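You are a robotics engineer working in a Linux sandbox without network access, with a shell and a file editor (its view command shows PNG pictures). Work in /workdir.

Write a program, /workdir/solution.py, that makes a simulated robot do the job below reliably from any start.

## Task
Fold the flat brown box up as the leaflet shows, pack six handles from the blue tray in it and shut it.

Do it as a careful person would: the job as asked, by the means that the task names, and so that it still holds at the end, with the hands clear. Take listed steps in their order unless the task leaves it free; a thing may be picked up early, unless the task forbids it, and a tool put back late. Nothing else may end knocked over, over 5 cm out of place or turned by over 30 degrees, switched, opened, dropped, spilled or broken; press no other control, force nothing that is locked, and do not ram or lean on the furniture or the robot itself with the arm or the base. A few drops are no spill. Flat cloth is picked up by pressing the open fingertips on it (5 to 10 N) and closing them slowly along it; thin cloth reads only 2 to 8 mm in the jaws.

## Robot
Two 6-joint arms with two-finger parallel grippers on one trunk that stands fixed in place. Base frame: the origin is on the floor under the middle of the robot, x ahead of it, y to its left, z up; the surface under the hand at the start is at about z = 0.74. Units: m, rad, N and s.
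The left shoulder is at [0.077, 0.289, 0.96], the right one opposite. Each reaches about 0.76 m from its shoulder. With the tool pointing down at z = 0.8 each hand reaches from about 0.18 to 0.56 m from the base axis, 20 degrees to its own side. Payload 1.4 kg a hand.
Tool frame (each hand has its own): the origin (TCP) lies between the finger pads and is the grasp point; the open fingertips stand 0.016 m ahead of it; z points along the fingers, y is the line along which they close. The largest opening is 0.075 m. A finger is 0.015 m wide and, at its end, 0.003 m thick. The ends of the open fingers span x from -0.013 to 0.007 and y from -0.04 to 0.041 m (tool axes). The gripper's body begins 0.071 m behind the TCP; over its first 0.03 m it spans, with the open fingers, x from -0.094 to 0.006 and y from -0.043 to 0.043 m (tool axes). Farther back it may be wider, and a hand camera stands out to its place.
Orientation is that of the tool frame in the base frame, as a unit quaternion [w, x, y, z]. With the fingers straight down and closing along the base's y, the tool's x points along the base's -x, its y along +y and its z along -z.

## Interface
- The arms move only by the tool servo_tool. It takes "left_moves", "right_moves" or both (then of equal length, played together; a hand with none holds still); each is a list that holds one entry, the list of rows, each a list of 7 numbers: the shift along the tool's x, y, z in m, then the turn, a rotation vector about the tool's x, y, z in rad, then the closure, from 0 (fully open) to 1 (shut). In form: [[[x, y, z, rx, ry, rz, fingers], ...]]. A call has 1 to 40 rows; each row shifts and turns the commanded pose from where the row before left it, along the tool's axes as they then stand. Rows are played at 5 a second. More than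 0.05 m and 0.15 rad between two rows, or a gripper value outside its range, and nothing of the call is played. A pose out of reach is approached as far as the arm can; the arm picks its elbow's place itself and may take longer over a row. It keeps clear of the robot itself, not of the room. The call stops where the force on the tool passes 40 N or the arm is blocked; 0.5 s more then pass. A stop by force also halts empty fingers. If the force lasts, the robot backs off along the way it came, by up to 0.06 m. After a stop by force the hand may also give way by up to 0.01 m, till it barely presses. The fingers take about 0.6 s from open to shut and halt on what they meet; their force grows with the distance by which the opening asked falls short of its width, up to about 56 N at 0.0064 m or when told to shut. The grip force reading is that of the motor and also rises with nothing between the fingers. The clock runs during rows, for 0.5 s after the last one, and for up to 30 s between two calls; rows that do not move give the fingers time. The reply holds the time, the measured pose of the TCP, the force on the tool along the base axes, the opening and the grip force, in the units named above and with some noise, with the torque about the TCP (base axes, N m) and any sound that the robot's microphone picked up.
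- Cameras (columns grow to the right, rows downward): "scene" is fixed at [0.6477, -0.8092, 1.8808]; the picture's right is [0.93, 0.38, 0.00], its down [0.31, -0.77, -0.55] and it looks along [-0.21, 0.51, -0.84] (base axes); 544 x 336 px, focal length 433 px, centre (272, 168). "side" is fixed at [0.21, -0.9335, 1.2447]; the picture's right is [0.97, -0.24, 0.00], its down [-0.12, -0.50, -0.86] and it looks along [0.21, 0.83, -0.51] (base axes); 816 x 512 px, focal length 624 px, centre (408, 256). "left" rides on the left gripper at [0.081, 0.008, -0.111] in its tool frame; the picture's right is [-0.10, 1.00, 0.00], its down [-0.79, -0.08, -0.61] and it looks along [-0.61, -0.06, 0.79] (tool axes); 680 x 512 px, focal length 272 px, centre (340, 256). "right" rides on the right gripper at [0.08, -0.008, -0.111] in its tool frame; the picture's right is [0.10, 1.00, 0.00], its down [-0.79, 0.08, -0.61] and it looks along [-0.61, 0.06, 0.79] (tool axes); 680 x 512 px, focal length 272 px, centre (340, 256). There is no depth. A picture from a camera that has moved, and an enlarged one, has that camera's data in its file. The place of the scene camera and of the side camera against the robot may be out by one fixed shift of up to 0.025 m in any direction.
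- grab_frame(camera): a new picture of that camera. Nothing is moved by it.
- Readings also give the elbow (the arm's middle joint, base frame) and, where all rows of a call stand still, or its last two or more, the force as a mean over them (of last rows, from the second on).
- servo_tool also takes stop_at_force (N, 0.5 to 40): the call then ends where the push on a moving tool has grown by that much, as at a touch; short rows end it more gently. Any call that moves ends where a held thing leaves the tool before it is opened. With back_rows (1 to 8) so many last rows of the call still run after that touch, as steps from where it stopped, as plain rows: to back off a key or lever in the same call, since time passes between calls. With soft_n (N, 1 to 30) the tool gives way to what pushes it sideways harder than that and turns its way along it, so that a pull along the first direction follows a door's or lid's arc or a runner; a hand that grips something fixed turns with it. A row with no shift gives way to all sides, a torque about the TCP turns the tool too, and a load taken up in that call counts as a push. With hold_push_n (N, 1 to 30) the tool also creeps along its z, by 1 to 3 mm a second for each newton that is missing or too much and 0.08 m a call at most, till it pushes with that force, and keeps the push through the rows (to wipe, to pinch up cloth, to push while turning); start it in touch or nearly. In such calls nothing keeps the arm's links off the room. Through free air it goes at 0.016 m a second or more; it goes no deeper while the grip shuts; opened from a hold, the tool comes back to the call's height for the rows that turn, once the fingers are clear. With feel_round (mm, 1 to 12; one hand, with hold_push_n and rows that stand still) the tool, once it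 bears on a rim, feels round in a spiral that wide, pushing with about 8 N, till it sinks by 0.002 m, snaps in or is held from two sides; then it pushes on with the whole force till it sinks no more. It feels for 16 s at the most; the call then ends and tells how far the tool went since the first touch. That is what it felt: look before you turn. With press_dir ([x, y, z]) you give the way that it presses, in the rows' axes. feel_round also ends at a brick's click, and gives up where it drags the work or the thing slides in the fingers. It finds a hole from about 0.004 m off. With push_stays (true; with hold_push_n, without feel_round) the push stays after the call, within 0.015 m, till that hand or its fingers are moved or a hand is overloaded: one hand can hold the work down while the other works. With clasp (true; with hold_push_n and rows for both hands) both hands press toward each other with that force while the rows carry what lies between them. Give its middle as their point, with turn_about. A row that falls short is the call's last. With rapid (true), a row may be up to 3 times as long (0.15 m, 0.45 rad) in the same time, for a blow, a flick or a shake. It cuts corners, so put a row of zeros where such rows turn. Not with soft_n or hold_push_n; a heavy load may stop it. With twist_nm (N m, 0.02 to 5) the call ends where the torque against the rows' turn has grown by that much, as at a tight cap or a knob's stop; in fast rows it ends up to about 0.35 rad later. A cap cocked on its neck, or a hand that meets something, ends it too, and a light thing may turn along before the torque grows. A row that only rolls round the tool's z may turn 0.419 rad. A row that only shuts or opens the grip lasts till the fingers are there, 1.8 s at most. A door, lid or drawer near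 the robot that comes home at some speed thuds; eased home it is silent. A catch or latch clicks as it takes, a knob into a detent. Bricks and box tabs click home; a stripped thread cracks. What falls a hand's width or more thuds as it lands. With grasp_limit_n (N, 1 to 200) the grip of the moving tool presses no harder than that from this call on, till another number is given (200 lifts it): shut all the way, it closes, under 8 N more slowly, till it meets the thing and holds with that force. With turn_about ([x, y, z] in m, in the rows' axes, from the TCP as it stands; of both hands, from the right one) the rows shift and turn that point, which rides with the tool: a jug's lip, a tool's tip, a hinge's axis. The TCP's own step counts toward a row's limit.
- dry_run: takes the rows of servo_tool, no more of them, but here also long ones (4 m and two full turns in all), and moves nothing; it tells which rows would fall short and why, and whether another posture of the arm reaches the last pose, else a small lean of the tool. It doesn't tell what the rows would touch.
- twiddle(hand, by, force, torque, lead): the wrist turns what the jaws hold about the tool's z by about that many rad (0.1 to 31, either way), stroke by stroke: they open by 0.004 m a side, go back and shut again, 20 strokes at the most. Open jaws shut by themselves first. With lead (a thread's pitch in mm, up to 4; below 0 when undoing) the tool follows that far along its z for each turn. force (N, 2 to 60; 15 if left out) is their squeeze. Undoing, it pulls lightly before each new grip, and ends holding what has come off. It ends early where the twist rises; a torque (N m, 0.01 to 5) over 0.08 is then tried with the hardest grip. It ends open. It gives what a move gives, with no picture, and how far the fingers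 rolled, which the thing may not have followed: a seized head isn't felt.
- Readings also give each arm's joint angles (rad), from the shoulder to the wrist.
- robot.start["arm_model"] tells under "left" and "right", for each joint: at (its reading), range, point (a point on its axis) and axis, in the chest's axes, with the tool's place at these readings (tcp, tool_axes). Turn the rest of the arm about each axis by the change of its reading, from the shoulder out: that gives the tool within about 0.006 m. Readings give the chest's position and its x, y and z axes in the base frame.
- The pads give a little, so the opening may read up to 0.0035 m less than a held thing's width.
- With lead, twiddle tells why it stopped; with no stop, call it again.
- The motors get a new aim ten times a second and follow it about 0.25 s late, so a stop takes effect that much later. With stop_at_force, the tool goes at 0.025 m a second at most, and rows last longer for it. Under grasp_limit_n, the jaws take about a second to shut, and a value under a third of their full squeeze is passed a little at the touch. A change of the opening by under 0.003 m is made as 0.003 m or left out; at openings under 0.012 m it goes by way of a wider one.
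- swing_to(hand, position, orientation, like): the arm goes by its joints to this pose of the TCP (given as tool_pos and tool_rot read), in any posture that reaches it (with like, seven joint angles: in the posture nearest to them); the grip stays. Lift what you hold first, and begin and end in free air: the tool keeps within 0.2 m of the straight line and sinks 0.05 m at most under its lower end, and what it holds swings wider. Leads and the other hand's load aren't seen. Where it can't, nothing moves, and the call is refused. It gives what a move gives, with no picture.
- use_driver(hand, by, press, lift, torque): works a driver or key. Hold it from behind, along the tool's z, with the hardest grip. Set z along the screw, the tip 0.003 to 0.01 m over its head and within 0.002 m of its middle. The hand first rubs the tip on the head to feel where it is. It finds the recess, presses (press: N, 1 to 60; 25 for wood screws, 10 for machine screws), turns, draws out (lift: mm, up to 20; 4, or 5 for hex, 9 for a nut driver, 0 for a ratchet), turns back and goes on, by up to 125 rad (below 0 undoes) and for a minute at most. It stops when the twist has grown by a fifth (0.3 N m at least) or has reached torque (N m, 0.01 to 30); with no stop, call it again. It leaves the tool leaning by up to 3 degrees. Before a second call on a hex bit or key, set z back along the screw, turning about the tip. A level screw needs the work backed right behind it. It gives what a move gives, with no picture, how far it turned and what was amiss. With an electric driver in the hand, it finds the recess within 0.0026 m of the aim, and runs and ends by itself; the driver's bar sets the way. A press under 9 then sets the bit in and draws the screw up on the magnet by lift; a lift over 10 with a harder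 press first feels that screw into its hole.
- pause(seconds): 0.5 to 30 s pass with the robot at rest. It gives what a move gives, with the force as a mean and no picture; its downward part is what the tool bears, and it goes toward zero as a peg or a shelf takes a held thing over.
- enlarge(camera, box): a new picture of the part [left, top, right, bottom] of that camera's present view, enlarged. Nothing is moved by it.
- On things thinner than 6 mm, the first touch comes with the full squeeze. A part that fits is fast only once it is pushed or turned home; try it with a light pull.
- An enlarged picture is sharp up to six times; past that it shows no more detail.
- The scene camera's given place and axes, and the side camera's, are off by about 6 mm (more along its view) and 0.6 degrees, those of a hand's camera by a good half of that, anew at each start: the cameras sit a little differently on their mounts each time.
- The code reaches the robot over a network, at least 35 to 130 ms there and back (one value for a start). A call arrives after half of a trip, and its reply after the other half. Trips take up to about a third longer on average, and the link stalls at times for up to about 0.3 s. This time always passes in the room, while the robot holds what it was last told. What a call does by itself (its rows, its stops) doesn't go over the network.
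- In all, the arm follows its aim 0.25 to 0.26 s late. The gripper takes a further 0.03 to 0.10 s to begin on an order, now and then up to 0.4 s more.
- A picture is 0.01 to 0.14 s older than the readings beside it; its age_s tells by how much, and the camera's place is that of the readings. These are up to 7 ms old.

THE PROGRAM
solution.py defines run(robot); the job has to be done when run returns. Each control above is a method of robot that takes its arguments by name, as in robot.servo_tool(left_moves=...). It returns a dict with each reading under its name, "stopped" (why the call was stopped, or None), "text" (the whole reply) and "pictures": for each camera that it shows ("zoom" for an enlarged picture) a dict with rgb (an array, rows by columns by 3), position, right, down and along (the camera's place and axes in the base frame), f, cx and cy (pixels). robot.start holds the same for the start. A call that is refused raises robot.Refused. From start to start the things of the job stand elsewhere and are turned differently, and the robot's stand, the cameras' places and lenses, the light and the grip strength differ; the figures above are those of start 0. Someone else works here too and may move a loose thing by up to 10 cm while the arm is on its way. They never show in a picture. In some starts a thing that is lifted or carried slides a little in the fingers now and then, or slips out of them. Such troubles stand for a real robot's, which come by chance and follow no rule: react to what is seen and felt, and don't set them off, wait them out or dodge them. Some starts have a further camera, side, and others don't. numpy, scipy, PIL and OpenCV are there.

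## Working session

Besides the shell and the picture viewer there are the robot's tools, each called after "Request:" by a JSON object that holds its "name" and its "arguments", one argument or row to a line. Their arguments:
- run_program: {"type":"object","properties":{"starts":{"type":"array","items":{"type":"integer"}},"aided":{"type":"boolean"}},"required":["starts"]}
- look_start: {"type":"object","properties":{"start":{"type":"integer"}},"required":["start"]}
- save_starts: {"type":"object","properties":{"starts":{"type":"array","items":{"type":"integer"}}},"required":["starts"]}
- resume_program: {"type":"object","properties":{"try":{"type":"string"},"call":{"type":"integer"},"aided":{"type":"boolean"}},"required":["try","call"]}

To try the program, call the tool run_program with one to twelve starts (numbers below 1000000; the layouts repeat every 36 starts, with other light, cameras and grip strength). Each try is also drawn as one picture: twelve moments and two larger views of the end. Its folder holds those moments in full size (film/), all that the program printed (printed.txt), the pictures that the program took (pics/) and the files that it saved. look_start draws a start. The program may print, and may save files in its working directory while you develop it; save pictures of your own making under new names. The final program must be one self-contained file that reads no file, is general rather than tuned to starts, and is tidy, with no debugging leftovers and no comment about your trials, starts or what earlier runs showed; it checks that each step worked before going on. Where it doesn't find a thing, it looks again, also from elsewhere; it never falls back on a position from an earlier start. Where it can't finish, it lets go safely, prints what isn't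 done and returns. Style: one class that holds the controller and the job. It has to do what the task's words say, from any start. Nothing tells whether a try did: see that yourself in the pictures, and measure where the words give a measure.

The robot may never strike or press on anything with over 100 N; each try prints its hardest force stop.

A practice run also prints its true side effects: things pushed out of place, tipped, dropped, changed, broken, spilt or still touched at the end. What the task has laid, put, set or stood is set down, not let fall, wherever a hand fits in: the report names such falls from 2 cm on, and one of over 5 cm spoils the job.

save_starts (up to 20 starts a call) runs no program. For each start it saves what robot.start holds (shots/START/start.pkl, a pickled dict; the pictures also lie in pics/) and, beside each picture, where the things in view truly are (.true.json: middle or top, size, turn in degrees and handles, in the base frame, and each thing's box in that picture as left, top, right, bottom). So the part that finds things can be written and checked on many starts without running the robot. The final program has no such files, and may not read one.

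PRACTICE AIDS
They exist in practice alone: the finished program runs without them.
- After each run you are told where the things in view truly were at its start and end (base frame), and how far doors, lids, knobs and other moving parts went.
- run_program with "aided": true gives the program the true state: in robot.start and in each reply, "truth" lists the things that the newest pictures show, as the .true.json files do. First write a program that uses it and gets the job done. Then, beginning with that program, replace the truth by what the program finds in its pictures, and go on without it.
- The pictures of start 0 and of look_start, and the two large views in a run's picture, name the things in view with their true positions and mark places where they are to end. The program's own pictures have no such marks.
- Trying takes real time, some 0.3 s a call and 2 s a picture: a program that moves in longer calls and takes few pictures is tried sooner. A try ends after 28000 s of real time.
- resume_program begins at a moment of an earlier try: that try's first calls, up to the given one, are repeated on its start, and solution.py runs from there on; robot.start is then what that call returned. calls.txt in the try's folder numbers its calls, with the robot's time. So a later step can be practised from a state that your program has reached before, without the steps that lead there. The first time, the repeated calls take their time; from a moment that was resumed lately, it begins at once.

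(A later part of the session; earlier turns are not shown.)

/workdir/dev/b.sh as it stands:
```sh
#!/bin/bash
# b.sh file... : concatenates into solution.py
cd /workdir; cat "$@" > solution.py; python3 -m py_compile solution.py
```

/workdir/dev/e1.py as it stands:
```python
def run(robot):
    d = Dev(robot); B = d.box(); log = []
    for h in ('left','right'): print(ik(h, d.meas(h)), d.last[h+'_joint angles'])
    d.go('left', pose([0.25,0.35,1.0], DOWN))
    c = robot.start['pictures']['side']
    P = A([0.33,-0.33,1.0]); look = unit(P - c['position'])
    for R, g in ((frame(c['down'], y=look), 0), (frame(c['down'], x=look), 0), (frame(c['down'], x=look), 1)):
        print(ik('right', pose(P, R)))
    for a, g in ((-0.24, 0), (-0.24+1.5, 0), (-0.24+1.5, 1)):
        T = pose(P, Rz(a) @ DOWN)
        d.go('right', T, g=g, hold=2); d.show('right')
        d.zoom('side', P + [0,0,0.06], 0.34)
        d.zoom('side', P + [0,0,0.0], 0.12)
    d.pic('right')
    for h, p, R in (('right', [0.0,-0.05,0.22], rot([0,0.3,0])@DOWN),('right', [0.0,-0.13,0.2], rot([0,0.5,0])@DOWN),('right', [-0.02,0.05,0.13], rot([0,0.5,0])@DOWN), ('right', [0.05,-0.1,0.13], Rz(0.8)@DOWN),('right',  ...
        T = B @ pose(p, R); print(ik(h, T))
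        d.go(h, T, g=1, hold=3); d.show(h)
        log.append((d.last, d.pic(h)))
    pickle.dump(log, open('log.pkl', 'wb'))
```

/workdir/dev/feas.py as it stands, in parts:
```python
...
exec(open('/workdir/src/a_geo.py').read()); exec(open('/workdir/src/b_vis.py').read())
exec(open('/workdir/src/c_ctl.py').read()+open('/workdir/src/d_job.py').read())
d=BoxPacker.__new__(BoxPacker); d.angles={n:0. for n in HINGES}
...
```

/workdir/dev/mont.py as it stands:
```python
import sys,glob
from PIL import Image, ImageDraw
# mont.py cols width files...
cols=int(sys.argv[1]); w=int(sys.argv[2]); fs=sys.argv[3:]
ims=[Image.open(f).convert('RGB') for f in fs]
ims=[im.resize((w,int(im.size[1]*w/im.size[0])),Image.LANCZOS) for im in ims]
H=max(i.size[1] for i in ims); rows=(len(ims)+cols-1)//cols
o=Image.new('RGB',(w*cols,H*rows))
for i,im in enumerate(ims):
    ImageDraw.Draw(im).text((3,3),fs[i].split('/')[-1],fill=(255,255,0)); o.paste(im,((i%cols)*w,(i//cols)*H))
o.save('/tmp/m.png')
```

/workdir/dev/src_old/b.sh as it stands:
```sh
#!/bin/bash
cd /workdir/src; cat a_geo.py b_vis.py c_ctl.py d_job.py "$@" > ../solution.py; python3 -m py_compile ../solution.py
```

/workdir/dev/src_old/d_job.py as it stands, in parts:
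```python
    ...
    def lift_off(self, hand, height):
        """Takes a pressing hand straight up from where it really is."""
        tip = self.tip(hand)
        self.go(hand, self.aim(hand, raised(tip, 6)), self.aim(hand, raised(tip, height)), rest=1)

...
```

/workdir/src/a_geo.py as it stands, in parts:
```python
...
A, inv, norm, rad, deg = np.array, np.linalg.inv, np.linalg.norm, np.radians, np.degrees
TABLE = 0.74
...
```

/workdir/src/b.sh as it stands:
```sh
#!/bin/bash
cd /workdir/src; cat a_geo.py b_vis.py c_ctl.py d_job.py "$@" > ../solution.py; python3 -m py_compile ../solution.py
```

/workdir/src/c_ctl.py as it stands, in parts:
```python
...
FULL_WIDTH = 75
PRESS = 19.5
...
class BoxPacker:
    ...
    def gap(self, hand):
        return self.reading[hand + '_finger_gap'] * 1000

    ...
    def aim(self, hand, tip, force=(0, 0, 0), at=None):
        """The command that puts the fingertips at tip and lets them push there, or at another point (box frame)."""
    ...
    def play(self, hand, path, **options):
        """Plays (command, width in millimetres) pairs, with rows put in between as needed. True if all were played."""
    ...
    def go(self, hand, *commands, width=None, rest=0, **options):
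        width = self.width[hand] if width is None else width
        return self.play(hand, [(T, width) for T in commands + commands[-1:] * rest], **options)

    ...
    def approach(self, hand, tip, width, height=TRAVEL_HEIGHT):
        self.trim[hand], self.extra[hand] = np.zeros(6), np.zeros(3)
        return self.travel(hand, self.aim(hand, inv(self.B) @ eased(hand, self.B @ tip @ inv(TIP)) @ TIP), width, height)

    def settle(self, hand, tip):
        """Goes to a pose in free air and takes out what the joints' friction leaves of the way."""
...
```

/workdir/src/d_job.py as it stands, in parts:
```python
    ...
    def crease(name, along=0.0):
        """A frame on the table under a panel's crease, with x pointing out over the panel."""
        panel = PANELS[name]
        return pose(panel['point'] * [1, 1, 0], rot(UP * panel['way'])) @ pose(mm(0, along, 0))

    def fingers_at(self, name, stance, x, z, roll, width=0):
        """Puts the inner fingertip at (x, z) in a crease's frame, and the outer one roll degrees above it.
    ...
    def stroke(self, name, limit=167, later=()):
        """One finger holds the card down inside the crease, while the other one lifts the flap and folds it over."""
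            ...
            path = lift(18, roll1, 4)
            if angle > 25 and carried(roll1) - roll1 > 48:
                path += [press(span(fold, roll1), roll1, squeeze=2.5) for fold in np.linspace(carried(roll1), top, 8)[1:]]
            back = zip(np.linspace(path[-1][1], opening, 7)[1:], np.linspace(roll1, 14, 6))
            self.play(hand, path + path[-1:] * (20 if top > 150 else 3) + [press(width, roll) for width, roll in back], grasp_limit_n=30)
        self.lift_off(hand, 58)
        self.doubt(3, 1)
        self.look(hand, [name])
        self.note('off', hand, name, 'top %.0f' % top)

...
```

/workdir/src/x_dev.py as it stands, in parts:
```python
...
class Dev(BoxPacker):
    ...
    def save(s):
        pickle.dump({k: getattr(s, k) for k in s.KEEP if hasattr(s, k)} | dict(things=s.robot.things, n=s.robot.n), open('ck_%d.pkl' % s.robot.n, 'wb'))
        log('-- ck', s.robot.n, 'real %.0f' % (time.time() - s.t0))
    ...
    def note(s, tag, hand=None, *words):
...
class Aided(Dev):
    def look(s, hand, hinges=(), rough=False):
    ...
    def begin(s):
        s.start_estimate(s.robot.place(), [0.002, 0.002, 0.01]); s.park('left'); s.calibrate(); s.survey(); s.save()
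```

```bash
cd /workdir; ls dev/src_old; grep -l "far side" runs/*/log.txt; cat src/e1.py; grep -n "def stroke" -A62 dev/src_old/d_job.py | head -120
```

```text
a_geo.py
b.sh
b_vis.py
c_ctl.py
d_job.py
e1.py
e2.py
e2_front.py
e3.py
e4.py
x_dev.py
runs/025_start0/log.txt
runs/025_start5/log.txt
runs/028_start5/log.txt
runs/029_start5/log.txt
runs/058_start0/log.txt
runs/058_start1/log.txt
runs/058_start4/log.txt
runs/058_start5/log.txt
@guard
def run(robot):
    d = Aided(robot); 
    d.begin()
    for side in ('far', 'near'):
        d.fold_flap('right', side + ' side', [side + ' side'], 48, 87, (0, -40, 40))
    d.save('sides')
    for end in ('front', 'back'):
        for side in ('far', 'near'): d.fold_ear('right', side, end)
    d.save('ears')
24:    def stroke(self, hand, name, length, spots):
25-        """One finger holds the card down inside the crease, while the other one lifts the flap and folds it over."""
26-        angle, hinges = self.angles[name], [name]
27-        flat = angle < 7
28-        roll0, roll1 = (-2, 26) if flat else (-2, 35) if angle < 45 else (10, 32)
29-        inset = min(length + 5, (FULL_WIDTH - 6 - length * np.cos(rad(angle - roll0))) / np.cos(rad(roll0)))
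30-        inset = min(inset, 18) if flat else inset
31-        top = np.interp(inset - length, [-20, 3], [120, 167])
32-        above = length * np.sin(rad(min(angle, 90))) + 12
33-
34-        def span(fold, roll):
35-            """The opening at which the outer finger holds the flap at this angle."""
36-            fold, roll = rad(fold), rad(roll)
37-            if fold - roll <= np.pi / 2:
38-                return inset * np.cos(roll) + length * np.cos(fold - roll) + 1.4 * np.sin(fold - roll)
39-            return (inset * np.sin(fold) + 2.8) / np.sin(fold - roll)
40-
41-        def place(stance, width, roll, z=2.8):
42-            return self.jaws(self.crease(name, stance[0]), stance, -inset, z, width, roll)
43-
44-        def press(width, roll, force=PRESS, squeeze=0):
45-            crease = self.crease(name, stance[0])
46-            return self.aim(hand, place(stance, width, roll), crease[:3, :3] @ [-force / 14, 0, -force],
47-                            move(crease, mm(-inset, 0, 2.8))), width - squeeze
48-
49-        opening = min(FULL_WIDTH, span(angle, roll0) + 6)
50-        stance = self.choose(
51-            hand, list(itertools.product(spots, (1, -1), (0, -10, 10, -20, 20))),
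52-            lambda option: [place(option, opening, roll0, above), place(option, opening, roll0),
53-                            place(option, 55, roll1), place(option, 30, roll1)],
54-            [other for other in NAMES if hinges[0] in PANELS[other]['chain']],
55-            lambda option: abs(option[2]) / 150 + abs(option[0]) / 2000)
56-        self.approach(hand, place(stance, opening, roll0, above + 15), opening, TABLE + 0.08)
57-        self.look(hand, hinges)
58-        self.settle(hand, place(stance, opening, roll0, 9))
59-        self.play(hand, [(self.aim(hand, place(stance, opening, roll0, z)), opening) for z in (6, 3, 0, -3, -5)]
60-                  + [press(opening, roll0, force) for force in (7, 13, PRESS, PRESS)])
61-        self.note('planted', hand, name)
62-        self.play(hand, [press(span(angle, roll0), roll0, squeeze=4)] * 3, grasp_limit_n=12)
63-        slack = np.clip(self.gap(hand) - span(angle, roll0), -4, 4)
64-        self.note('shut', hand, name, 'slack %.1f' % slack)
65-        held = length * np.sin(rad(angle - roll0)) - inset * np.sin(rad(roll0))
66-        carried = lambda roll: min(top, roll + deg(np.arcsin(min(0.9, (held + inset * np.sin(rad(roll))) / length))))
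67-        lift = lambda a, b, count: [press(span(carried(roll), roll) + slack, roll, squeeze=3)
68-                                    for roll in np.linspace(a, b, count + 1)[1:]]
69-        if flat:
70-            path = lift(roll0, roll1, 9)
71-            self.play(hand, path + path[-1:] * 2 + [press(opening, roll, 16) for roll in (20, 14)])
72-        else:
73-            self.play(hand, lift(roll0, 18, 6))
74-            self.note('rolled', hand, name)
75-            path = lift(18, roll1, 4)
76-            if angle > 25 and carried(roll1) - roll1 > 48:
77-                path += [press(span(fold, roll1), roll1, squeeze=2.5) for fold in np.linspace(carried(roll1), top, 8)[1:]]
78-            widths = np.linspace(path[-1][1], opening, 7)[1:]
79-            self.play(hand, path + path[-1:] * 20 + [press(width, roll) for width, roll in zip(widths, np.linspace(roll1, 14, 6))],
80-                      grasp_limit_n=30)
81-        self.note('over', hand, name, 'top %.0f' % top)
82-        self.lift_off(hand, 58)
83-        self.doubt(3, 1)
84-        self.look(hand, hinges)
85-        self.note('off', hand, name)
86-
```

```bash
cd /workdir; cat runs/058_start0/log.txt | grep -v "choose\|-- ck" | cut -c1-170; echo; cat runs/058_start4/log.txt | grep -v "choose\|-- ck"| cut -c1-170
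```

```text
   survey  0.225
off     r #30 far side top 120 [68 -0 57|138 -0 74] F 3 1 0 gap 71.8 g 0 box 384 -232 0 t0 
off     r #39 far side top 120 [65 -2 55|135 -2 71] F -0 1 0 gap 72.1 g 0 box 384 -232 1 t0 fs=12
off     r #48 far side top 120 [64 -2 56|137 -2 74] F 0 -0 0 gap 75.1 g 0 box 381 -233 1 t0 fs=22
off     r #58 far side top 120 [69 -1 55|142 -2 73] F 0 0 0 gap 75.1 g 0 box 373 -235 1 t0 fs=29
   jump [-29.  -5.   2.]
off     r #67 far side top 120 [80 -0 56|153 -2 72] F -0 -0 0 gap 74.8 g 0 box 345 -240 2 t0 fs=37
   survey  0.215
   arrange  [ 344. -239.    1.] 0.45 -> [ 360. -240.    0.] 0.62
off     r #83 carried [ 349. -238.    0.] [0 -73 73|1 1 72] F 3 -0 -2 gap 74.8 g 0 box 350 -240 1 t0 
off     r #92 far side top 128 [54 -1 57|127 -2 75] F -1 1 0 gap 75.1 g 0 box 349 -240 1 t0 fs=60
off     r #101 far side top 142 [45 -2 57|118 -2 75] F 1 -1 -0 gap 75.1 g 0 box 350 -241 1 t0 fs=67
   NOTE 110 stopped in row 8 (right hand): the force on the tool passed its limit at 40 N (the readings are from after the stop); the commanded pose is now the measured o
   jump [-16.  -1.   3.]
off     r #112 far side top 152 [38 -1 44|104 -3 81] F -0 -0 -0 gap 74.8 g 0 box 334 -242 3 t0 
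   survey  0.21
   arrange  [ 333. -241.    2.] 0.46 -> [ 360. -240.    0.] 0.62
off     r #129 carried [ 349. -238.    1.] [7 -73 71|8 2 71] F -0 -0 0 gap 74.8 g 0 box 350 -241 2 t0 
   NOTE 137 stopped in row 9 (right hand): the force on the tool passed its limit at 40 N (the readings are from after the stop); the commanded pose is now the measured o
   jump [-18.  -4.   2.]
off     r #139 far side top 152 [38 -1 44|104 -2 80] F 1 0 -2 gap 75.1 g 0 box 332 -244 3 t0 
   survey  0.21
   arrange  [ 330. -243.    2.] 0.46 -> [ 360. -240.    0.] 0.62
   jump [-6. -2.  3.]
off     r #156 carried [ 349. -240.    1.] [3 -73 72|5 2 72] F -0 0 -1 gap 75.1 g 0 box 350 -242 3 t0 
   NOTE 164 stopped in row 7 (right hand): the force on the tool passed its limit at 40 N (the readings are from after the stop); the commanded pose is now the measured o
off     r #166 far side top 152 [31 -2 46|97 -3 83] F -1 1 -2 gap 75.1 g 0 box 341 -243 3 t0 
UNFINISHED the far side wall does not stay up

   survey  0.275
off     r #32 far side top 120 [136 -1 72|66 -2 55] F 0 1 0 gap 71.6 g 0 box 368 -62 -18 t0 fs=13
off     r #41 far side top 120 [140 -1 76|68 -1 57] F -1 -3 -0 gap 74.8 g 0 box 367 -62 -18 t0 fs=28
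   NOTE 48 stopped in row 13 (right hand): the held thing left the tool; the commanded pose is now the measured one
   jump [-25.   6.   3.]
off     r #50 far side top 120 [133 -7 86|72 -5 43] F 1 0 -0 gap 74.6 g 0 box 343 -55 -15 t0 fs=47
   survey  0.255
   arrange  [344. -53. -15.] 0.62 -> [ 380. -120.   20.] 0.47
   jump [  1.  22. -27.]
off     r #68 carried [ 372. -104.   -7.] [33 -83 69|-0 -17 68] F 1 0 -0 gap 74.6 g 0 box 372 -102 -7 t0 
off     r #79 far side top 126 [129 -2 74|56 -3 55] F 1 1 -0 gap 74.6 g 0 box 372 -102 -7 t0 fs=60
off     r #90 far side top 143 [122 -1 73|49 -1 54] F -0 -1 -0 gap 75.0 g 0 box 372 -102 -7 t0 fs=67
off     r #101 far side top 153 [118 -0 76|46 -0 57] F -2 -2 -0 gap 74.8 g 0 box 372 -103 -7 t0 fs=79
off     r #112 far side top 167 [121 -2 76|49 1 55] F 0 -1 -0 gap 75.0 g 0 box 364 -104 -5 t0 fs=84
off     r #123 far side top 167 [115 1 77|45 2 58] F 1 1 -1 gap 72.2 g 0 box 360 -104 -4 t0 ffe=-2 fbe=-2
off     r #134 far side top 167 [112 -1 76|43 1 56] F 0 -0 0 gap 71.2 g 0 box 358 -105 -3 t0 fs=86
off     r #145 far side top 167 [110 -2 77|41 -1 58] F -0 0 -1 gap 71.3 g 0 box 355 -105 -2 t0 ffe=-5 fbe=-5
UNFINISHED the far side wall does not stay up
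```

```bash
cd /workdir; for r in 025_start0 028_start5 029_start5; do echo == $r; grep -v "choose\|-- ck" runs/$r/log.txt | cut -c1-170 | head -60; done; grep -l "wing" runs/*/log.txt
```

```text
== 025_start0
cal [ 0.2 -1.4  2.2  2.5 -3.1 -0.7] [19. 10. -2.] [ 0.2 -0.3 -0.2 -0.5  0.2  3.6]
planted r t21 far side [71 -5 -2|145 -5 -5] F -2 0 18 gap 74.5 g 0 
shut    r t22 far side slack -3.6 [71 -4 -2|134 -3 -5] F 1 0 18 gap 62.4 g 0 
rolled  r t24 far side fold 39 [64 -4 -2|115 -4 20] F 4 -1 18 gap 55.4 g 0 
off     r t27 far side [70 2 63|143 3 78] F -4 0 0 gap 75.1 g 0 box 383 -232 0 t0 fs=11
planted r t32 far side [67 -3 -1|141 -2 -5] F -5 0 19 gap 74.5 g 0 
shut    r t34 far side slack -3.5 [70 -2 -2|135 -2 -5] F -1 1 19 gap 64.8 g 0 
   NOTE 22 stopped in row 8 (right hand): the arm was blocked (hand on something outside); the commanded pose is now the measured one
rolled  r t36 far side fold 67 [74 1 6|115 1 36] F 0 -0 2 gap 51.6 g 0 
   NOTE 23 stopped in row 11 (right hand): the arm was blocked (hand on something outside); the commanded pose is now the measured one
over    r t45 far side top 118 [63 -4 6|83 -4 20] F -0 1 1 gap 24.6 g 0 box 366 -237 1 t0 fs=23
off     r t48 far side [72 0 50|145 -0 66] F -1 -1 0 gap 75.1 g 0 box 365 -237 1 t0 fs=23
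planted r t53 far side [64 -2 -0|138 -2 -4] F -4 -1 19 gap 74.5 g 0 
shut    r t54 far side slack -3.5 [68 -2 -1|133 -2 -4] F 2 -0 19 gap 65.1 g 1 
   NOTE 34 stopped in row 8 (right hand): the arm was blocked (hand on something outside); the commanded pose is now the measured one
rolled  r t57 far side fold 86 [72 -0 6|108 -0 33] F 0 -1 2 gap 45.6 g 0 
   NOTE 35 stopped in row 11 (right hand): the arm was blocked (hand on something outside); the commanded pose is now the measured one
over    r t66 far side top 118 [61 -3 6|83 -3 21] F -0 -1 2 gap 27.0 g 0 box 343 -242 2 t0 fs=30
off     r t69 far side [74 0 53|148 -1 68] F -2 1 0 gap 75.1 g 0 box 340 -243 3 t0 fs=30
planted r t74 far side [61 -2 0|136 -2 -4] F -4 -0 20 gap 74.5 g 0 
shut    r t75 far side slack -3.2 [65 -1 -1|130 -1 -4] F 1 0 19 gap 65.6 g 5 
   NOTE 46 stopped in row 8 (right hand): the arm was blocked (hand on something outside); the commanded pose is now the measured one
rolled  r t78 far side fold 101 [75 1 10|105 1 34] F 2 0 2 gap 38.3 g 0 
over    r t86 far side top 124 [44 -5 -3|77 -5 19] F 1 -0 27 gap 39.7 g 27 box 306 -246 4 t0 fs=37
off     r t89 far side [81 -3 53|154 -5 69] F -1 0 0 gap 74.5 g 0 box 305 -246 4 t0 fs=34
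planted r t96 far side [57 -2 2|131 -1 -2] F -5 -0 20 gap 74.0 g 0 
shut    r t97 far side slack -3.7 [63 -2 0|128 -2 -2] F 2 -0 18 gap 65.1 g 0 
   NOTE 59 stopped in row 8 (right hand): the arm was blocked (hand on something outside); the commanded pose is now the measured one
rolled  r t100 far side fold 107 [76 0 15|102 0 36] F -1 -1 3 gap 33.8 g 8 
over    r t117 far side top 128 [44 -6 -0|76 -6 21] F 1 0 28 gap 38.6 g 26 box 271 -251 4 t0 fs=47
   NOTE 63 stopped in row 2 (right hand): the force on the tool passed its limit at 40 N (the readings are from after the stop); the commanded pose is now the measured on
   BAD LOOK 0.5684661368863427
off     r t120 far side [69 -0 45|143 -1 59] F -1 1 -0 gap 74.8 g 0 box 273 -250 4 t0 fs=42
planted r t131 far side [130 2 16|57 2 1] F 1 -0 20 gap 74.2 g 0 
shut    r t132 far side slack -3.4 [120 2 13|56 2 1] F 2 -0 19 gap 65.3 g 3 
rolled  r t134 far side fold 75 [101 2 27|56 3 1] F 4 1 18 gap 52.4 g 0 
over    r t142 far side top 122 [89 3 23|60 3 4] F 0 -1 24 gap 34.3 g 25 box 254 -253 6 t0 fs=60
off     r t144 far side [148 -3 84|79 -0 58] F 0 -0 0 gap 74.5 g 0 box 250 -255 7 t0 fs=50
planted r t152 far side [125 41 16|52 42 2] F -1 0 18 gap 74.0 g 0 
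shut    r t153 far side slack -3.0 [116 42 14|51 43 2] F 1 0 18 gap 65.9 g 0 
   NOTE 86 right hand out of reach, approached as far as the arm can: row 8 (row 8: the arm would meet the robot's body; short by 0.003 m and 0.017 rad)
rolled  r t155 far side fold 89 [89 41 21|48 41 1] F 1 0 20 gap 46.2 g 0 
   NOTE 87 right hand out of reach, approached as far as the arm can: row 1 (row 1: the arm would meet the robot's body; short by 0.038 m and 0.105 rad)
over    r t161 far side top 132 [92 41 23|48 41 1] F 0 0 20 gap 49.4 g 0 box 251 -254 6 t0 fs=90
   NOTE 90 right hand out of reach, approached as far as the arm can: row 1 (row 1: the arm would meet the robot's body; short by 0.022 m and 0.052 rad)
   NOTE 91 right hand out of reach, approached as far as the arm can: row 1 (row 1: the arm would meet the robot's body; short by 0.013 m and 0.052 rad)
off     r t163 far side [121 43 38|58 43 2] F 2 0 22 gap 73.4 g 0 box 251 -254 6 t0 fs=50
   NOTE 93 right hand out of reach, approached as far as the arm can: row 1 (row 1: the arm would meet the robot's body; short by 0.046 m and 0.0 rad)
   NOTE 95 right hand out of reach, approached as far as the arm can: row 1 (row 1: the arm would meet the robot's body; short by 0.004 m and 0.105 rad)
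   NOTE 96 right hand out of reach, approached as far as the arm can: row 1 (row 1: the arm would meet the robot's body; short by 0.006 m and 0.122 rad)
   NOTE 97 right hand out of reach, approached as far as the arm can: row 1 (row 1: the arm would meet the robot's body; short by 0.009 m and 0.14 rad)
   NOTE 98 stopped in row 2 (right hand): the force on the tool passed its limit at 47 N (the readings are from after the stop); the commanded pose is now the measured on
planted r t168 far side [132 41 37|65 39 5] F -4 -1 11 gap 74.8 g 1 
shut    r t170 far side slack -1.7 [133 45 4|66 44 -2] F 3 2 31 gap 67.2 g 10 
   NOTE 100 stopped in row 8 (right hand): the force on the tool passed its limit at 46 N (the readings are from after the stop); the commanded pose is now the measured o
rolled  r t172 far side fold 88 [137 45 29|80 44 5] F 1 -0 2 gap 61.8 g 0 
   NOTE 101 right hand out of reach, approached as far as the arm can: row 3 (row 3: the arm would meet the robot's body; short by 0.028 m and 0.07 rad)
over    r t178 far side top 131 [120 47 21|74 46 -0] F 1 -1 24 gap 51.3 g 8 box 246 -256 8 t0 fs=44
   NOTE 104 right hand out of reach, approached as far as the arm can: row 1 (row 1: the arm would meet the robot's body; short by 0.017 m and 0.052 rad)
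   NOTE 105 right hand out of reach, approached as far as the arm can: row 2 (row 2: the arm would meet the robot's body; short by 0.029 m and 0.087 rad)
== 028_start5
cal [-0.  -1.6  2.1 -1.6  0.4 -0.3] [ 1.  0. -0.] [ 0.4 -0.3  0.2  1.3 -2.6  0.4]
planted r t23 far side [68 -1 -2|140 -2 -4] F 2 -0 19 gap 72.0 g 0 
shut    r t24 far side slack -2.0 [69 -1 -1|133 -1 -4] F 3 0 20 gap 64.0 g 8 
over    r t28 far side top 116 [66 -3 -1|136 -4 16] F -1 -0 16 gap 71.6 g 0 
off     r t29 far side [67 -1 55|137 -2 71] F 0 -0 -0 gap 72.0 g 0 box 430 -170 0 t0 fs=12
planted r t36 far side [65 -2 -2|140 -2 -4] F 0 0 20 gap 75.2 g 0 
shut    r t38 far side slack -2.9 [65 -1 -2|131 -1 -4] F 1 1 20 gap 66.4 g 5 
rolled  r t40 far side [59 -2 -3|118 -1 14] F 3 -0 19 gap 60.8 g 7 
over    r t48 far side top 116 [66 -5 -1|138 -5 17] F -1 -1 19 gap 74.4 g 0 
off     r t49 far side [80 -2 55|153 -4 73] F -1 -1 0 gap 74.8 g 0 box 416 -172 0 t0 fs=24
planted r t58 far side [61 -1 -1|136 -1 -3] F 1 -0 20 gap 74.8 g 0 
shut    r t59 far side slack -2.8 [61 -1 -1|128 -1 -3] F 1 0 19 gap 66.8 g 6 
rolled  r t61 far side [57 -2 -2|113 -2 15] F 3 -1 22 gap 58.8 g 0 
over    r t69 far side top 117 [61 -4 -1|133 -5 17] F 1 -1 19 gap 74.4 g 0 
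off     r t71 far side [80 -2 52|153 -3 70] F 0 1 -1 gap 75.2 g 0 box 396 -176 0 t0 fs=25
planted r t78 far side [61 -2 -0|135 -2 -3] F 3 1 20 gap 74.8 g 0 
shut    r t79 far side slack -2.4 [61 -2 -0|128 -2 -3] F 2 1 20 gap 67.2 g 9 
rolled  r t81 far side [55 -2 -1|111 -1 16] F 3 -1 19 gap 58.8 g 4 
over    r t89 far side top 118 [59 -6 -0|131 -6 17] F 0 0 20 gap 74.4 g 0 
off     r t91 far side [78 -3 55|151 -4 72] F 1 0 0 gap 75.2 g 0 box 375 -179 1 t0 fs=38
planted r t97 far side [54 -2 0|129 -2 -2] F 1 1 20 gap 74.8 g 0 
shut    r t98 far side slack -3.5 [54 -2 0|121 -1 -2] F 1 0 19 gap 66.4 g 3 
rolled  r t100 far side [48 -2 -1|96 -1 13] F 4 -1 20 gap 49.6 g 0 
over    r t108 far side top 131 [52 -4 0|124 -4 18] F 0 -1 21 gap 74.0 g 0 
off     r t110 far side [51 -2 56|123 -2 74] F -0 -0 -0 gap 74.8 g 0 box 375 -180 1 t0 fs=68
planted r t116 far side [38 -2 0|112 -2 13] F 1 1 20 gap 74.4 g 0 
shut    r t117 far side slack -3.0 [39 -3 0|105 -2 11] F 2 1 20 gap 67.2 g 0 
rolled  r t118 far side [37 -2 -0|93 -1 16] F 3 -0 19 gap 58.4 g 0 
over    r t127 far side top 149 [41 -2 0|113 -2 19] F 1 -0 21 gap 74.4 g 0 
off     r t128 far side [38 -2 55|111 -2 74] F -1 0 -0 gap 75.2 g 0 box 376 -180 0 t0 fs=78
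planted r t134 far side [31 -1 1|104 -0 14] F 2 -0 19 gap 74.4 g 0 
shut    r t135 far side slack -2.7 [30 -1 0|96 -1 11] F 2 -1 21 gap 67.6 g 0 
rolled  r t137 far side [28 -1 -0|93 -1 19] F 2 -0 21 gap 67.6 g 0 
over    r t145 far side top 149 [32 -3 1|104 -3 18] F 1 1 20 gap 74.4 g 0 
off     r t147 far side [28 -2 57|101 -3 74] F -1 0 -0 gap 75.2 g 0 box 376 -181 0 t0 fs=81
planted r t153 far side [27 -2 0|100 -1 12] F 3 0 21 gap 74.4 g 0 
shut    r t155 far side slack -2.7 [27 -2 0|94 -1 11] F 2 1 21 gap 67.6 g 0 
rolled  r t156 far side [26 -1 -0|93 -1 20] F 2 -1 23 gap 70.0 g 0 
over    r t164 far side top 149 [28 -3 0|100 -3 18] F 0 -1 22 gap 74.0 g 0 
off     r t166 far side [29 -1 55|102 -2 72] F 4 1 -1 gap 74.4 g 0 box 373 -182 0 t0 fs=82
UNFINISHED the far side would not stay up
== 029_start5
cal [ 0.  -1.6  2.1 -1.7  0.4 -0.2] [ 1.  0. -0.] [ 0.4 -0.4  0.2  0.  -2.7  1.3]
planted r t22 far side [68 -1 -2|140 -1 -4] F 3 0 20 gap 72.0 g 0 
shut    r t23 far side slack -1.2 [68 -1 -2|133 -1 -4] F 2 1 18 gap 64.8 g 12 
over    r t26 far side top 120 [66 -2 -1|135 -2 16] F -1 -1 15 gap 71.2 g 0 
off     r t28 far side [67 0 56|136 1 73] F -0 0 -0 gap 71.6 g 0 box 431 -170 0 t0 fs=8
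planted r t36 far side [65 -1 -2|139 -1 -5] F 0 1 19 gap 74.4 g 0 
shut    r t37 far side slack -2.0 [65 -1 -2|132 -1 -5] F 2 1 20 gap 67.2 g 9 
rolled  r t39 far side [58 -1 -2|119 -0 15] F 3 0 19 gap 63.2 g 8 
over    r t46 far side top 120 [64 -2 -2|135 -2 16] F 0 0 21 gap 74.0 g 0 
off     r t48 far side [62 -3 52|134 -3 70] F 0 -0 -0 gap 74.4 g 0 box 431 -170 0 t0 fs=30
planted r t55 far side [59 -1 -2|133 -2 -4] F -0 1 20 gap 74.4 g 0 
shut    r t56 far side slack -2.5 [59 -1 -1|126 -1 -4] F 2 0 22 gap 67.2 g 10 
rolled  r t58 far side [53 -1 -2|107 -1 14] F 2 1 19 gap 56.4 g 6 
over    r t66 far side top 126 [59 -3 -2|131 -3 17] F 0 -1 20 gap 74.4 g 0 
off     r t68 far side [64 -1 54|137 -2 72] F -0 -0 -1 gap 75.2 g 0 box 427 -171 0 t0 fs=63
planted r t74 far side [42 -1 -0|116 -1 12] F 2 0 19 gap 74.4 g 0 
shut    r t75 far side slack -2.5 [42 -2 -1|108 -1 10] F 1 -1 19 gap 67.6 g 0 
rolled  r t77 far side [39 -2 -2|91 -1 14] F 2 1 20 gap 54.0 g 0 
   NOTE 42 stopped in row 8 (right hand): the force on the tool passed its limit at 40 N (the readings are from after the stop); the commanded pose is now the measured on
over    r t79 far side top 152 [59 4 12|87 3 31] F 2 -0 0 gap 34.0 g 1 
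off     r t81 far side [50 -3 43|115 -5 80] F -0 -1 -0 gap 74.8 g 0 box 403 -171 2 t0 fs=64
planted r t88 far side [40 0 -0|114 1 11] F 1 -1 19 gap 74.4 g 0 
shut    r t90 far side slack -2.5 [41 -1 -0|108 -0 10] F 2 -1 20 gap 67.6 g 0 
rolled  r t92 far side [38 -1 -1|94 -0 15] F 2 1 20 gap 58.0 g 0 
over    r t100 far side top 153 [45 -2 -0|117 -2 18] F 1 -1 19 gap 74.0 g 0 
off     r t102 far side [44 -1 56|116 -1 74] F -1 -0 -1 gap 74.8 g 0 box 403 -172 2 t0 fs=80
planted r t109 far side [30 -0 1|103 0 13] F 1 0 19 gap 74.4 g 0 
shut    r t110 far side slack -2.3 [29 -1 -1|96 0 10] F 3 0 19 gap 68.0 g 0 
rolled  r t112 far side [27 -0 -1|92 0 18] F 4 -1 19 gap 67.6 g 0 
   NOTE 63 stopped in row 5 (right hand): the force on the tool passed its limit at 40 N (the readings are from after the stop); the commanded pose is now the measured on
over    r t114 far side top 153 [44 5 10|94 5 41] F 1 1 0 gap 58.8 g 1 
off     r t115 far side [28 2 48|95 2 82] F 2 1 -2 gap 74.8 g 0 box 396 -175 2 t0 fs=80
planted r t124 far side [28 -1 -0|101 -0 12] F 2 -0 20 gap 74.4 g 0 
shut    r t125 far side slack -2.7 [29 -1 -0|95 -0 11] F 1 0 20 gap 67.6 g 0 
rolled  r t127 far side [27 -1 -1|91 -0 18] F 3 -1 20 gap 67.2 g 0 
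over    r t135 far side top 153 [34 -1 0|106 -1 19] F 0 -2 21 gap 74.4 g 0 
off     r t137 far side [30 -1 51|103 -1 69] F 1 0 -2 gap 75.2 g 0 box 396 -175 2 t0 fs=83
planted r t148 near side [-69 1 2|-141 0 -0] F 2 -1 19 gap 72.0 g 0 
shut    r t150 near side slack 0.4 [-70 -0 1|-137 -0 -0] F 0 0 19 gap 66.4 g 12 
over    r t153 near side top 120 [-70 1 3|-139 1 20] F 1 1 16 gap 71.2 g 0 
off     r t154 near side [-68 -1 59|-138 -2 76] F -0 -0 -0 gap 72.0 g 0 box 394 -175 3 t0 fs=83 ns=13
planted r t161 near side [-65 1 2|-140 1 -0] F 3 0 20 gap 74.4 g 0 
shut    r t162 near side slack -0.2 [-66 0 2|-135 0 -0] F -1 -0 22 gap 69.2 g 15 
rolled  r t164 near side [-65 1 2|-127 1 22] F -4 1 22 gap 64.4 g 10 
over    r t171 near side top 120 [-68 1 2|-140 1 22] F 0 2 21 gap 74.4 g 0 
off     r t172 near side [-65 0 57|-138 1 76] F -0 -1 -1 gap 74.8 g 0 box 393 -175 3 t0 fs=83 ns=35
   NOTE 101 stopped in row 2 (right hand): the force on the tool passed its limit at 40 N (the readings are from after the stop); the commanded pose is now the measured o
planted r t180 near side [-55 1 4|-129 1 1] F -0 -1 1 gap 74.8 g 0 
shut    r t181 near side slack -3.0 [-60 1 2|-127 0 0] F -0 0 20 gap 66.8 g 5 
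rolled  r t183 near side [-58 1 3|-107 1 18] F -3 1 22 gap 51.2 g 0 
over    r t191 near side top 131 [-60 3 3|-132 3 22] F -0 -1 20 gap 74.4 g 0 
off     r t193 near side [-60 2 59|-133 3 79] F -0 -0 -0 gap 75.2 g 0 box 391 -175 3 t0 fs=83 ns=71
planted r t199 near side [-39 2 2|-113 2 15] F -2 1 21 gap 74.4 g 0 
shut    r t200 near side slack -2.6 [-40 2 3|-106 2 13] F -1 1 22 gap 67.6 g 0 
rolled  r t202 near side [-39 2 3|-97 2 21] F -5 -0 22 gap 60.8 g 0 
over    r t210 near side top 153 [-47 3 3|-118 3 23] F 0 1 21 gap 74.4 g 0 
off     r t212 near side [-47 1 58|-119 2 79] F -2 -2 -1 gap 75.2 g 0 box 390 -175 3 t0 fs=83 ns=80
planted r t218 near side [-32 2 2|-106 2 15] F -2 -0 21 gap 74.4 g 0 
shut    r t220 near side slack -2.7 [-33 2 2|-99 2 14] F -2 1 21 gap 67.6 g 0 
rolled  r t221 near side [-32 3 3|-96 2 22] F -3 -1 22 gap 67.2 g 0 
runs/045_start5/log.txt
runs/053_start5/log.txt
```

```bash
cd /workdir; for r in 045_start5 053_start5; do echo == $r; grep  "^off\|NOTE\|jump" runs/$r/log.txt | cut -c1-170 | head -40; done; echo; grep "^off" runs/029_start5/log.txt | tail -22 | cut -c1-170
```

```text
== 045_start5
   NOTE 292 left hand out of reach, approached as far as the arm can: row 9 (row 9: joint 4 at its end (1 is at the shoulder); short by 0.031 m and 0.035 rad)
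off     r t519 [69 -1 72|99 -1 72] F 0 0 -1 gap 30.0 g 0 box 410 -169 -1 t0 front=90 rim=80 inner=99 fs=90 ns=90 ffe=90 nfe=90 fbe=90 nbe=82
off     r t534 far wing [60 -198 53|122 -198 68] F 0 -0 -1 gap 63.6 g 0 box 410 -169 -1 t0 front=90 rim=80 inner=99 fs=90 ns=90 ffe=90 nfe=90 fbe=90 nbe=82 fw=14
off     r t555 far wing [79 -201 57|152 -196 76] F 1 -0 0 gap 75.2 g 0 box 398 -164 -5 t0 front=90 rim=80 inner=99 fs=90 ns=90 ffe=90 nfe=90 fbe=90 nbe=82 fw=22
off     r t575 far wing [78 -202 58|151 -195 76] F -1 0 -0 gap 75.2 g 0 box 388 -156 -10 t0 front=90 rim=80 inner=99 fs=90 ns=90 ffe=90 nfe=90 fbe=90 nbe=82 fw=38
off     r t596 far wing [44 -201 57|117 -201 75] F 0 0 -1 gap 75.2 g 0 box 387 -156 -10 t0 front=90 rim=80 inner=99 fs=90 ns=90 ffe=90 nfe=90 fbe=90 nbe=82 fw=77
off     r t613 near wing [-63 -202 58|-125 -203 75] F -1 -0 -1 gap 63.6 g 0 box 386 -156 -10 t0 front=90 rim=80 inner=99 fs=90 ns=90 ffe=90 nfe=90 fbe=90 nbe=82 fw=77 nw=
off     r t634 near wing [-79 -199 57|-151 -195 79] F -1 1 -1 gap 75.2 g 0 box 397 -152 -8 t0 front=90 rim=80 inner=99 fs=90 ns=90 ffe=90 nfe=90 fbe=90 nbe=82 fw=77 nw=27
off     r t653 near wing [-56 -201 63|-128 -201 83] F 0 -0 -0 gap 74.8 g 0 box 396 -151 -8 t0 front=90 rim=80 inner=99 fs=90 ns=90 ffe=90 nfe=90 fbe=90 nbe=82 fw=77 nw=67
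off     r t674 near wing [-37 -200 58|-105 -200 76] F 1 0 -1 gap 70.0 g 0 box 396 -151 -8 t0 front=90 rim=80 inner=99 fs=90 ns=90 ffe=90 nfe=90 fbe=90 nbe=82 fw=77 nw=84
off     r t690 flap [-3 -313 73|-3 -253 55] F 4 -0 -2 gap 62.4 g 0 box 396 -151 -8 t0 front=90 rim=80 inner=99 flap=15 fs=90 ns=90 ffe=90 nfe=90 fbe=90 nbe=82 fw=77 nw=84
off     r t711 flap [-1 -337 78|-1 -265 57] F 3 0 -0 gap 75.2 g 0 box 400 -125 -7 t0 front=90 rim=80 inner=99 flap=27 fs=90 ns=90 ffe=90 nfe=90 fbe=90 nbe=82 fw=77 nw=84
off     r t730 flap [1 -311 82|1 -239 60] F 0 -0 -0 gap 74.8 g 0 box 400 -123 -7 t0 front=90 rim=80 inner=99 flap=70 fs=90 ns=90 ffe=90 nfe=90 fbe=90 nbe=82 fw=77 nw=84
off     r t751 flap [3 -293 75|2 -228 58] F 1 -1 0 gap 67.2 g 0 box 400 -124 -8 t0 front=90 rim=80 inner=99 flap=85 fs=90 ns=90 ffe=90 nfe=90 fbe=90 nbe=82 fw=77 nw=84
off     r t771 flap [0 -285 74|0 -229 58] F 2 -0 -0 gap 58.4 g 0 box 400 -125 -8 t0 front=90 rim=80 inner=99 flap=88 fs=90 ns=90 ffe=90 nfe=90 fbe=90 nbe=82 fw=77 nw=84
off     r t792 flap [3 -280 73|2 -225 59] F -1 -0 -1 gap 56.8 g 0 box 400 -125 -8 t0 front=90 rim=80 inner=99 flap=90 fs=90 ns=90 ffe=90 nfe=90 fbe=90 nbe=82 fw=77 nw=84
off     r t812 flap [2 -282 72|2 -228 58] F 0 0 -1 gap 55.6 g 0 box 399 -125 -8 t0 front=90 rim=80 inner=99 flap=90 fs=90 ns=90 ffe=90 nfe=90 fbe=90 nbe=82 fw=77 nw=84
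off     r t832 flap [-1 -281 72|-1 -228 59] F -1 -0 0 gap 54.8 g 0 box 399 -126 -8 t0 front=90 rim=80 inner=99 flap=90 fs=90 ns=90 ffe=90 nfe=90 fbe=90 nbe=82 fw=77 nw=84
== 053_start5
off     r t905 far wing [36 -200 54|100 -201 70] F 4 -1 -0 gap 66.4 g 0 box 399 -123 -8 t0 flap=90 fbe=90 nbe=91 fw=92 nw=84
off     r t930 near wing [-37 -200 57|-97 -200 71] F 1 -0 -1 gap 61.6 g 0 box 398 -123 -8 t0 flap=90 fbe=90 nbe=91 fw=92 nw=94

off     r t28 far side [67 0 56|136 1 73] F -0 0 -0 gap 71.6 g 0 box 431 -170 0 t0 fs=8
off     r t48 far side [62 -3 52|134 -3 70] F 0 -0 -0 gap 74.4 g 0 box 431 -170 0 t0 fs=30
off     r t68 far side [64 -1 54|137 -2 72] F -0 -0 -1 gap 75.2 g 0 box 427 -171 0 t0 fs=63
off     r t81 far side [50 -3 43|115 -5 80] F -0 -1 -0 gap 74.8 g 0 box 403 -171 2 t0 fs=64
off     r t102 far side [44 -1 56|116 -1 74] F -1 -0 -1 gap 74.8 g 0 box 403 -172 2 t0 fs=80
off     r t115 far side [28 2 48|95 2 82] F 2 1 -2 gap 74.8 g 0 box 396 -175 2 t0 fs=80
off     r t137 far side [30 -1 51|103 -1 69] F 1 0 -2 gap 75.2 g 0 box 396 -175 2 t0 fs=83
off     r t154 near side [-68 -1 59|-138 -2 76] F -0 -0 -0 gap 72.0 g 0 box 394 -175 3 t0 fs=83 ns=13
off     r t172 near side [-65 0 57|-138 1 76] F -0 -1 -1 gap 74.8 g 0 box 393 -175 3 t0 fs=83 ns=35
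off     r t193 near side [-60 2 59|-133 3 79] F -0 -0 -0 gap 75.2 g 0 box 391 -175 3 t0 fs=83 ns=71
off     r t212 near side [-47 1 58|-119 2 79] F -2 -2 -1 gap 75.2 g 0 box 390 -175 3 t0 fs=83 ns=80
off     r t231 near side [-40 1 57|-111 1 77] F 0 1 -3 gap 74.4 g 0 box 390 -176 3 t0 fs=83 ns=83
```

```bash
cd /workdir; python3 - <<'E'
p='src/d_job.py'; s=open(p).read()
a=s.index("        flat = angle < 7\n"); b=s.index("        self.lift_off(hand, 58)\n")
s=s[:a]+'''        roll0, roll1 = (-2, 35) if angle < 45 else (10, 32)
        inset = min(length + 5, (FULL_WIDTH - 6 - length * np.cos(rad(angle - roll0))) / np.cos(rad(roll0)))
        held = length * np.sin(rad(angle - roll0)) - inset * np.sin(rad(roll0))

        def span(roll):
            """The opening at this roll, as long as the flap's edge stays where it is on the outer finger."""
            return inset * np.cos(rad(roll)) + np.sqrt(max(0, length ** 2 - (held + inset * np.sin(rad(roll))) ** 2))

        def press(width, roll, force=PRESS):
            tip, at, _ = self.fingers_at(name, stance, -inset, 2.8, roll, width)
            return self.aim(hand, tip, self.crease(name)[:3, :3] @ [-force / 14, 0, -force], at)

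        opening = min(FULL_WIDTH, span(roll0) + 6)
        hover = lambda z: self.fingers_at(name, stance, -inset, z, roll0, opening)[0]
        self.approach(hand, hover(length * np.sin(rad(min(angle, 90))) + 27), opening, TABLE + 0.08)
        self.look(hand, [name])
        self.settle(hand, hover(9))
        self.go(hand, *[self.aim(hand, hover(z)) for z in (6, 3, 0, -3, -5)], *[press(opening, roll0, force) for force in (7, 13, PRESS, PRESS)])
        self.note('planted', hand, name)
        self.go(hand, press(span(roll0), roll0), width=0, rest=2, grasp_limit_n=SQ)
        self.note('shut', hand, name, 'span %.1f' % span(roll0))
        for a, b in ((roll0, 18), (18, roll1)):
            self.go(hand, *[press(min(span(roll), self.gap(hand)), roll) for roll in np.linspace(a, b, 6)[1:]], rest=1)
            self.note('st', hand, name, 'span %.1f' % span(b))
        for force in (15, 20, 28):
            if force > 15 and self.gap(hand) > inset * np.cos(rad(roll1)) + 12:
                break
            self.go(hand, press(self.gap(hand), roll1), rest=4, grasp_limit_n=force)
            self.note('st', hand, name, force)
        self.go(hand, press(self.gap(hand), roll1), rest=10)
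        self.play(hand, [(press(width, roll), width) for width, roll in zip(np.linspace(self.gap(hand), opening, 7)[1:], np.linspace(roll1, 14, 6))])
'''+s[b:]
s=s.replace("self.note('off', hand, name, 'top %.0f' % top)","self.note('off', hand, name, 'inset %.0f' % inset)")
open(p,'w').write(s)
E
cat > src/e6.py <<'E'
SQ = 11
@guard
def run(robot):
    d = Aided(robot); d.shots = ('st',); d.quiet = ('choose',); d.size = 0.25
    if not d.resumed: d.begin()
    for k in range(3): d.stroke('far side'); d.save()
E
echo /workdir/runs/058_start5/ck_22.pkl > dev/resume.txt; bash src/b.sh x_dev.py e6.py
```

```text
(no output)
```

Request:
{"name": "resume_program", "arguments": {
  "try": "058_start5",
  "call": 22,
  "aided": true
}}

```text
start 5: the program ran to its end; ended at 127 s after 61 calls; force stops 2, the hardest at 40 N; side effects: none; picture: runs/059_start5/film.png
truly, at the start (base frame, m): flat brown box middle [0.43, -0.17, 0.741], turned 180.0 degrees; handle middle [0.514, 0.126, 0.757], turned -80.0 degrees; flat brown box inside top [0.43, -0.172, 0.743], turned 180.0 degrees; handle middle [0.333, 0.162, 0.757], turned -74.0 degrees; handle middle [0.499, 0.197, 0.757], turned -70.0 degrees; handle middle [0.416, 0.179, 0.757], turned -81.0 degrees; handle middle [0.431, 0.109, 0.757], turned -73.0 degrees; handle middle [0.348, 0.091, 0.757], turned -84.0 degrees; flat brown box right front ear middle [0.32, -0.067, 0.741], turned to -0.0 degrees (shut 90.0, open 0.0); flat brown box right side middle [0.319, -0.17, 0.741], turned to 0.0 degrees (shut 90.0, open 0.0); flat brown box front wall middle [0.43, -0.069, 0.741], turned to -0.0 degrees (shut 90.0, open 0.0); flat brown box wall top middle [0.43, -0.042, 0.741], turned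 to -0.0 degrees (shut 90.0, open 0.0); flat brown box inner wall middle [0.43, -0.015, 0.741], turned to 0.0 degrees (shut 90.0, open 0.0); flat brown box right back ear middle [0.319, -0.27, 0.741], turned to 0.0 degrees (shut 90.0, open 0.0); flat brown box back wall middle [0.43, -0.271, 0.741], turned to -0.0 degrees (shut 90.0, open 0.0); flat brown box left front ear middle [0.541, -0.068, 0.741], turned to -0.0 degrees (shut 90.0, open 0.0)
truly, at the end (base frame, m): flat brown box middle [0.375, -0.182, 0.742], turned -180.0 degrees; handle middle [0.514, 0.126, 0.757], turned -80.0 degrees; flat brown box inside top [0.375, -0.183, 0.743], turned -180.0 degrees; handle middle [0.333, 0.162, 0.757], turned -74.0 degrees; handle middle [0.499, 0.197, 0.757], turned -70.0 degrees; handle middle [0.416, 0.179, 0.757], turned -81.0 degrees; handle middle [0.431, 0.109, 0.757], turned -73.0 degrees; handle middle [0.348, 0.091, 0.757], turned -84.0 degrees; flat brown box left side middle [0.48, -0.181, 0.757], turned to 41.2 degrees (shut 90.0, open 0.0); flat brown box left back ear middle [0.48, -0.281, 0.757], turned to 0.0 degrees (shut 90.0, open 0.0); flat brown box left front ear middle [0.479, -0.079, 0.757], turned to -0.0 degrees (shut 90.0, open 0.0); flat brown box back wall middle [0.375, -0.282, 0.742], turned to -0.0 degrees (shut 90.0, open 0.0); flat brown box front wall middle [0.375, -0.081, 0.742], turned to 0.1 degrees (shut 90.0, open 0.0); flat brown box wall top middle [0.375, -0.053, 0.742], turned to -0.0 degrees (shut 90.0, open 0.0); flat brown box inner wall middle [0.374, -0.027, 0.742], turned to -0.0 degrees (shut 90.0, open 0.0); flat brown box left lid wing middle [0.476, -0.381, 0.742], turned to 0.1 degrees (shut 90.0, open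 0.0)
truly, parts that move: flat brown box right front ear turns from 90 (shut) to 0 (open) degrees: -0 at the start, -0 to -0 on the way, -0 at the end; flat brown box right side turns from 90 (shut) to 0 (open) degrees: 0 at the start, 0 to 0.2 on the way, 0.2 at the end; flat brown box front wall turns from 90 (shut) to 0 (open) degrees: -0 at the start, -0 to 0.3 on the way, 0.1 at the end; flat brown box wall top turns from 90 (shut) to 0 (open) degrees: -0 at the start, -0 to -0 on the way, -0 at the end; flat brown box inner wall turns from 90 (shut) to 0 (open) degrees: 0 at the start, 0 to 0 on the way, -0 at the end; flat brown box right back ear turns from 90 (shut) to 0 (open) degrees: 0 at the start, 0 to 0 on the way, 0 at the end; flat brown box back wall turns from 90 (shut) to 0 (open) degrees: -0 at the start, -0 to 0.2 on the way, -0 at the end; flat brown box left front ear turns from 90 (shut) to 0 (open) degrees: -0 at the start, -0 to -0 on the way, -0 at the end
```

```bash
cd /workdir; cat dev/last.sh; cat $(ls -d runs/* | tail -1)/log.txt | cut -c1-190
```

```text
#!/bin/bash
# last.sh cols width [pattern] ; montage only of pictures newer than the resume point
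cd /workdir; R=$(ls -d runs/* | tail -1); echo $R; tail -1 $R/calls.txt; cat $R/log.txt; python3 dev/mont.py ${1:-4} ${2:-450} $(ls $R/pics/${3:-*zoom}.png | tail -${4:-40})
planted r #27 far side [64 -0 -2|139 -0 -4] F -2 -0 20 gap 74.8 g 0 
shut    r #28 far side span 69.0 [64 -0 -2|132 -0 -4] F 2 1 20 gap 68.0 g 13 
st      r #31 far side span 67.2 [58 -1 -2|120 -1 16] F 3 1 19 gap 65.2 g 8 box 430 -170 0 t0 fs=28
st      r #33 far side span 63.0 [57 -2 -2|82 -2 13] F -2 -1 21 gap 29.6 g 0 box 430 -170 0 t0 fs=9
   NOTE 34 stopped in row 5 (right hand): the arm was blocked (hand on something outside); the commanded pose is now the measured one
st      r #35 far side 15 [71 2 8] F 0 0 -0  box 433 -170 0 t0 
   NOTE 36 stopped in row 8 (right hand): the arm was blocked (hand on something outside); the commanded pose is now the measured one
st      r #37 far side 20 [57 -2 5] F -2 -0 1  box 425 -173 0 t0 
   NOTE 38 stopped in row 8 (right hand): the arm was blocked (hand on something outside); the commanded pose is now the measured one
st      r #39 far side 28 [60 -1 7] F 1 -1 2  box 425 -173 0 t0 
   NOTE 40 stopped in row 14 (right hand): the arm was blocked (hand on something outside); the commanded pose is now the measured one
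   jump [-12.  -5.   0.]
off     r #43 far side inset 21 [48 -2 39|122 -3 48] F -3 -0 -0 gap 74.4 g 0 box 418 -175 0 t0 
-- ck 43 real 36
planted r #48 far side [65 -2 -1|139 -1 -4] F 3 0 19 gap 74.4 g 0 
shut    r #49 far side span 69.0 [65 -0 -2|132 0 -4] F -1 -1 18 gap 67.2 g 9 
st      r #51 far side span 65.9 [59 -1 -2|119 -1 16] F 2 -1 19 gap 63.2 g 8 box 419 -175 0 t0 fs=37
   NOTE 52 stopped in row 6 (right hand): the force on the tool passed its limit at 40 N (the readings are from after the stop); the commanded pose is now the measured one
st      r #53 far side span 60.6 [75 2 9|115 1 38] F 0 1 1 gap 50.4 g 0 box 411 -177 1 t0 fs=22
   NOTE 54 stopped in row 8 (right hand): the arm was blocked (hand on something outside); the commanded pose is now the measured one
st      r #55 far side 15 [68 -3 8] F -0 -1 -1  box 407 -180 1 t0 
   NOTE 56 stopped in row 8 (right hand): the arm was blocked (hand on something outside); the commanded pose is now the measured one
st      r #57 far side 20 [61 -3 9] F 0 -1 1  box 402 -181 1 t0 
st      r #59 far side 28 [46 -7 -7] F -6 -3 29  box 402 -181 1 t0 
   NOTE 60 stopped in row 11 (right hand): the arm was blocked (hand on something outside); the commanded pose is now the measured one
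   jump [-23.  -6.   1.]
off     r #63 far side inset 22 [60 -1 37|135 -3 46] F 0 1 -0 gap 75.2 g 0 box 395 -182 1 t0 
-- ck 63 real 72
planted r #68 far side [62 -1 -1|137 -1 -3] F 2 1 19 gap 74.8 g 0 
shut    r #69 far side span 69.0 [64 -2 -1|129 -2 -3] F -2 -1 19 gap 65.2 g 8 
st      r #71 far side span 62.8 [62 -2 -0|114 -1 16] F 3 0 15 gap 54.4 g 4 box 392 -183 1 t0 fs=50
   NOTE 72 stopped in row 6 (right hand): the arm was blocked (hand on something outside); the commanded pose is now the measured one
st      r #73 far side span 53.6 [79 -1 9|110 -1 33] F 2 -1 -2 gap 39.2 g 2 box 385 -183 0 t0 fs=63
   NOTE 74 stopped in row 8 (right hand): the arm was blocked (hand on something outside); the commanded pose is now the measured one
st      r #75 far side 15 [72 -3 14|97 -3 32] F -1 1 3 gap 31.2 g 1 box 379 -183 0 t0 fs=69
st      r #77 far side 20 [63 -4 7|84 -4 21] F -4 -3 30 gap 25.2 g 17 box 380 -183 0 t0 fs=73
st      r #79 far side 28 [63 -4 7|84 -4 21] F -4 -3 33 gap 25.2 g 28 box 380 -183 0 t0 
   NOTE 81 stopped in row 2 (right hand): the force on the tool passed its limit at 40 N (the readings are from after the stop); the commanded pose is now the measured one
   jump [-20.   1.  -1.]
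off     r #83 far side inset 25 [66 -3 45|128 -1 86] F -0 -1 -2 gap 74.4 g 0 box 375 -182 0 t0 fs=41
-- ck 83 real 110
```

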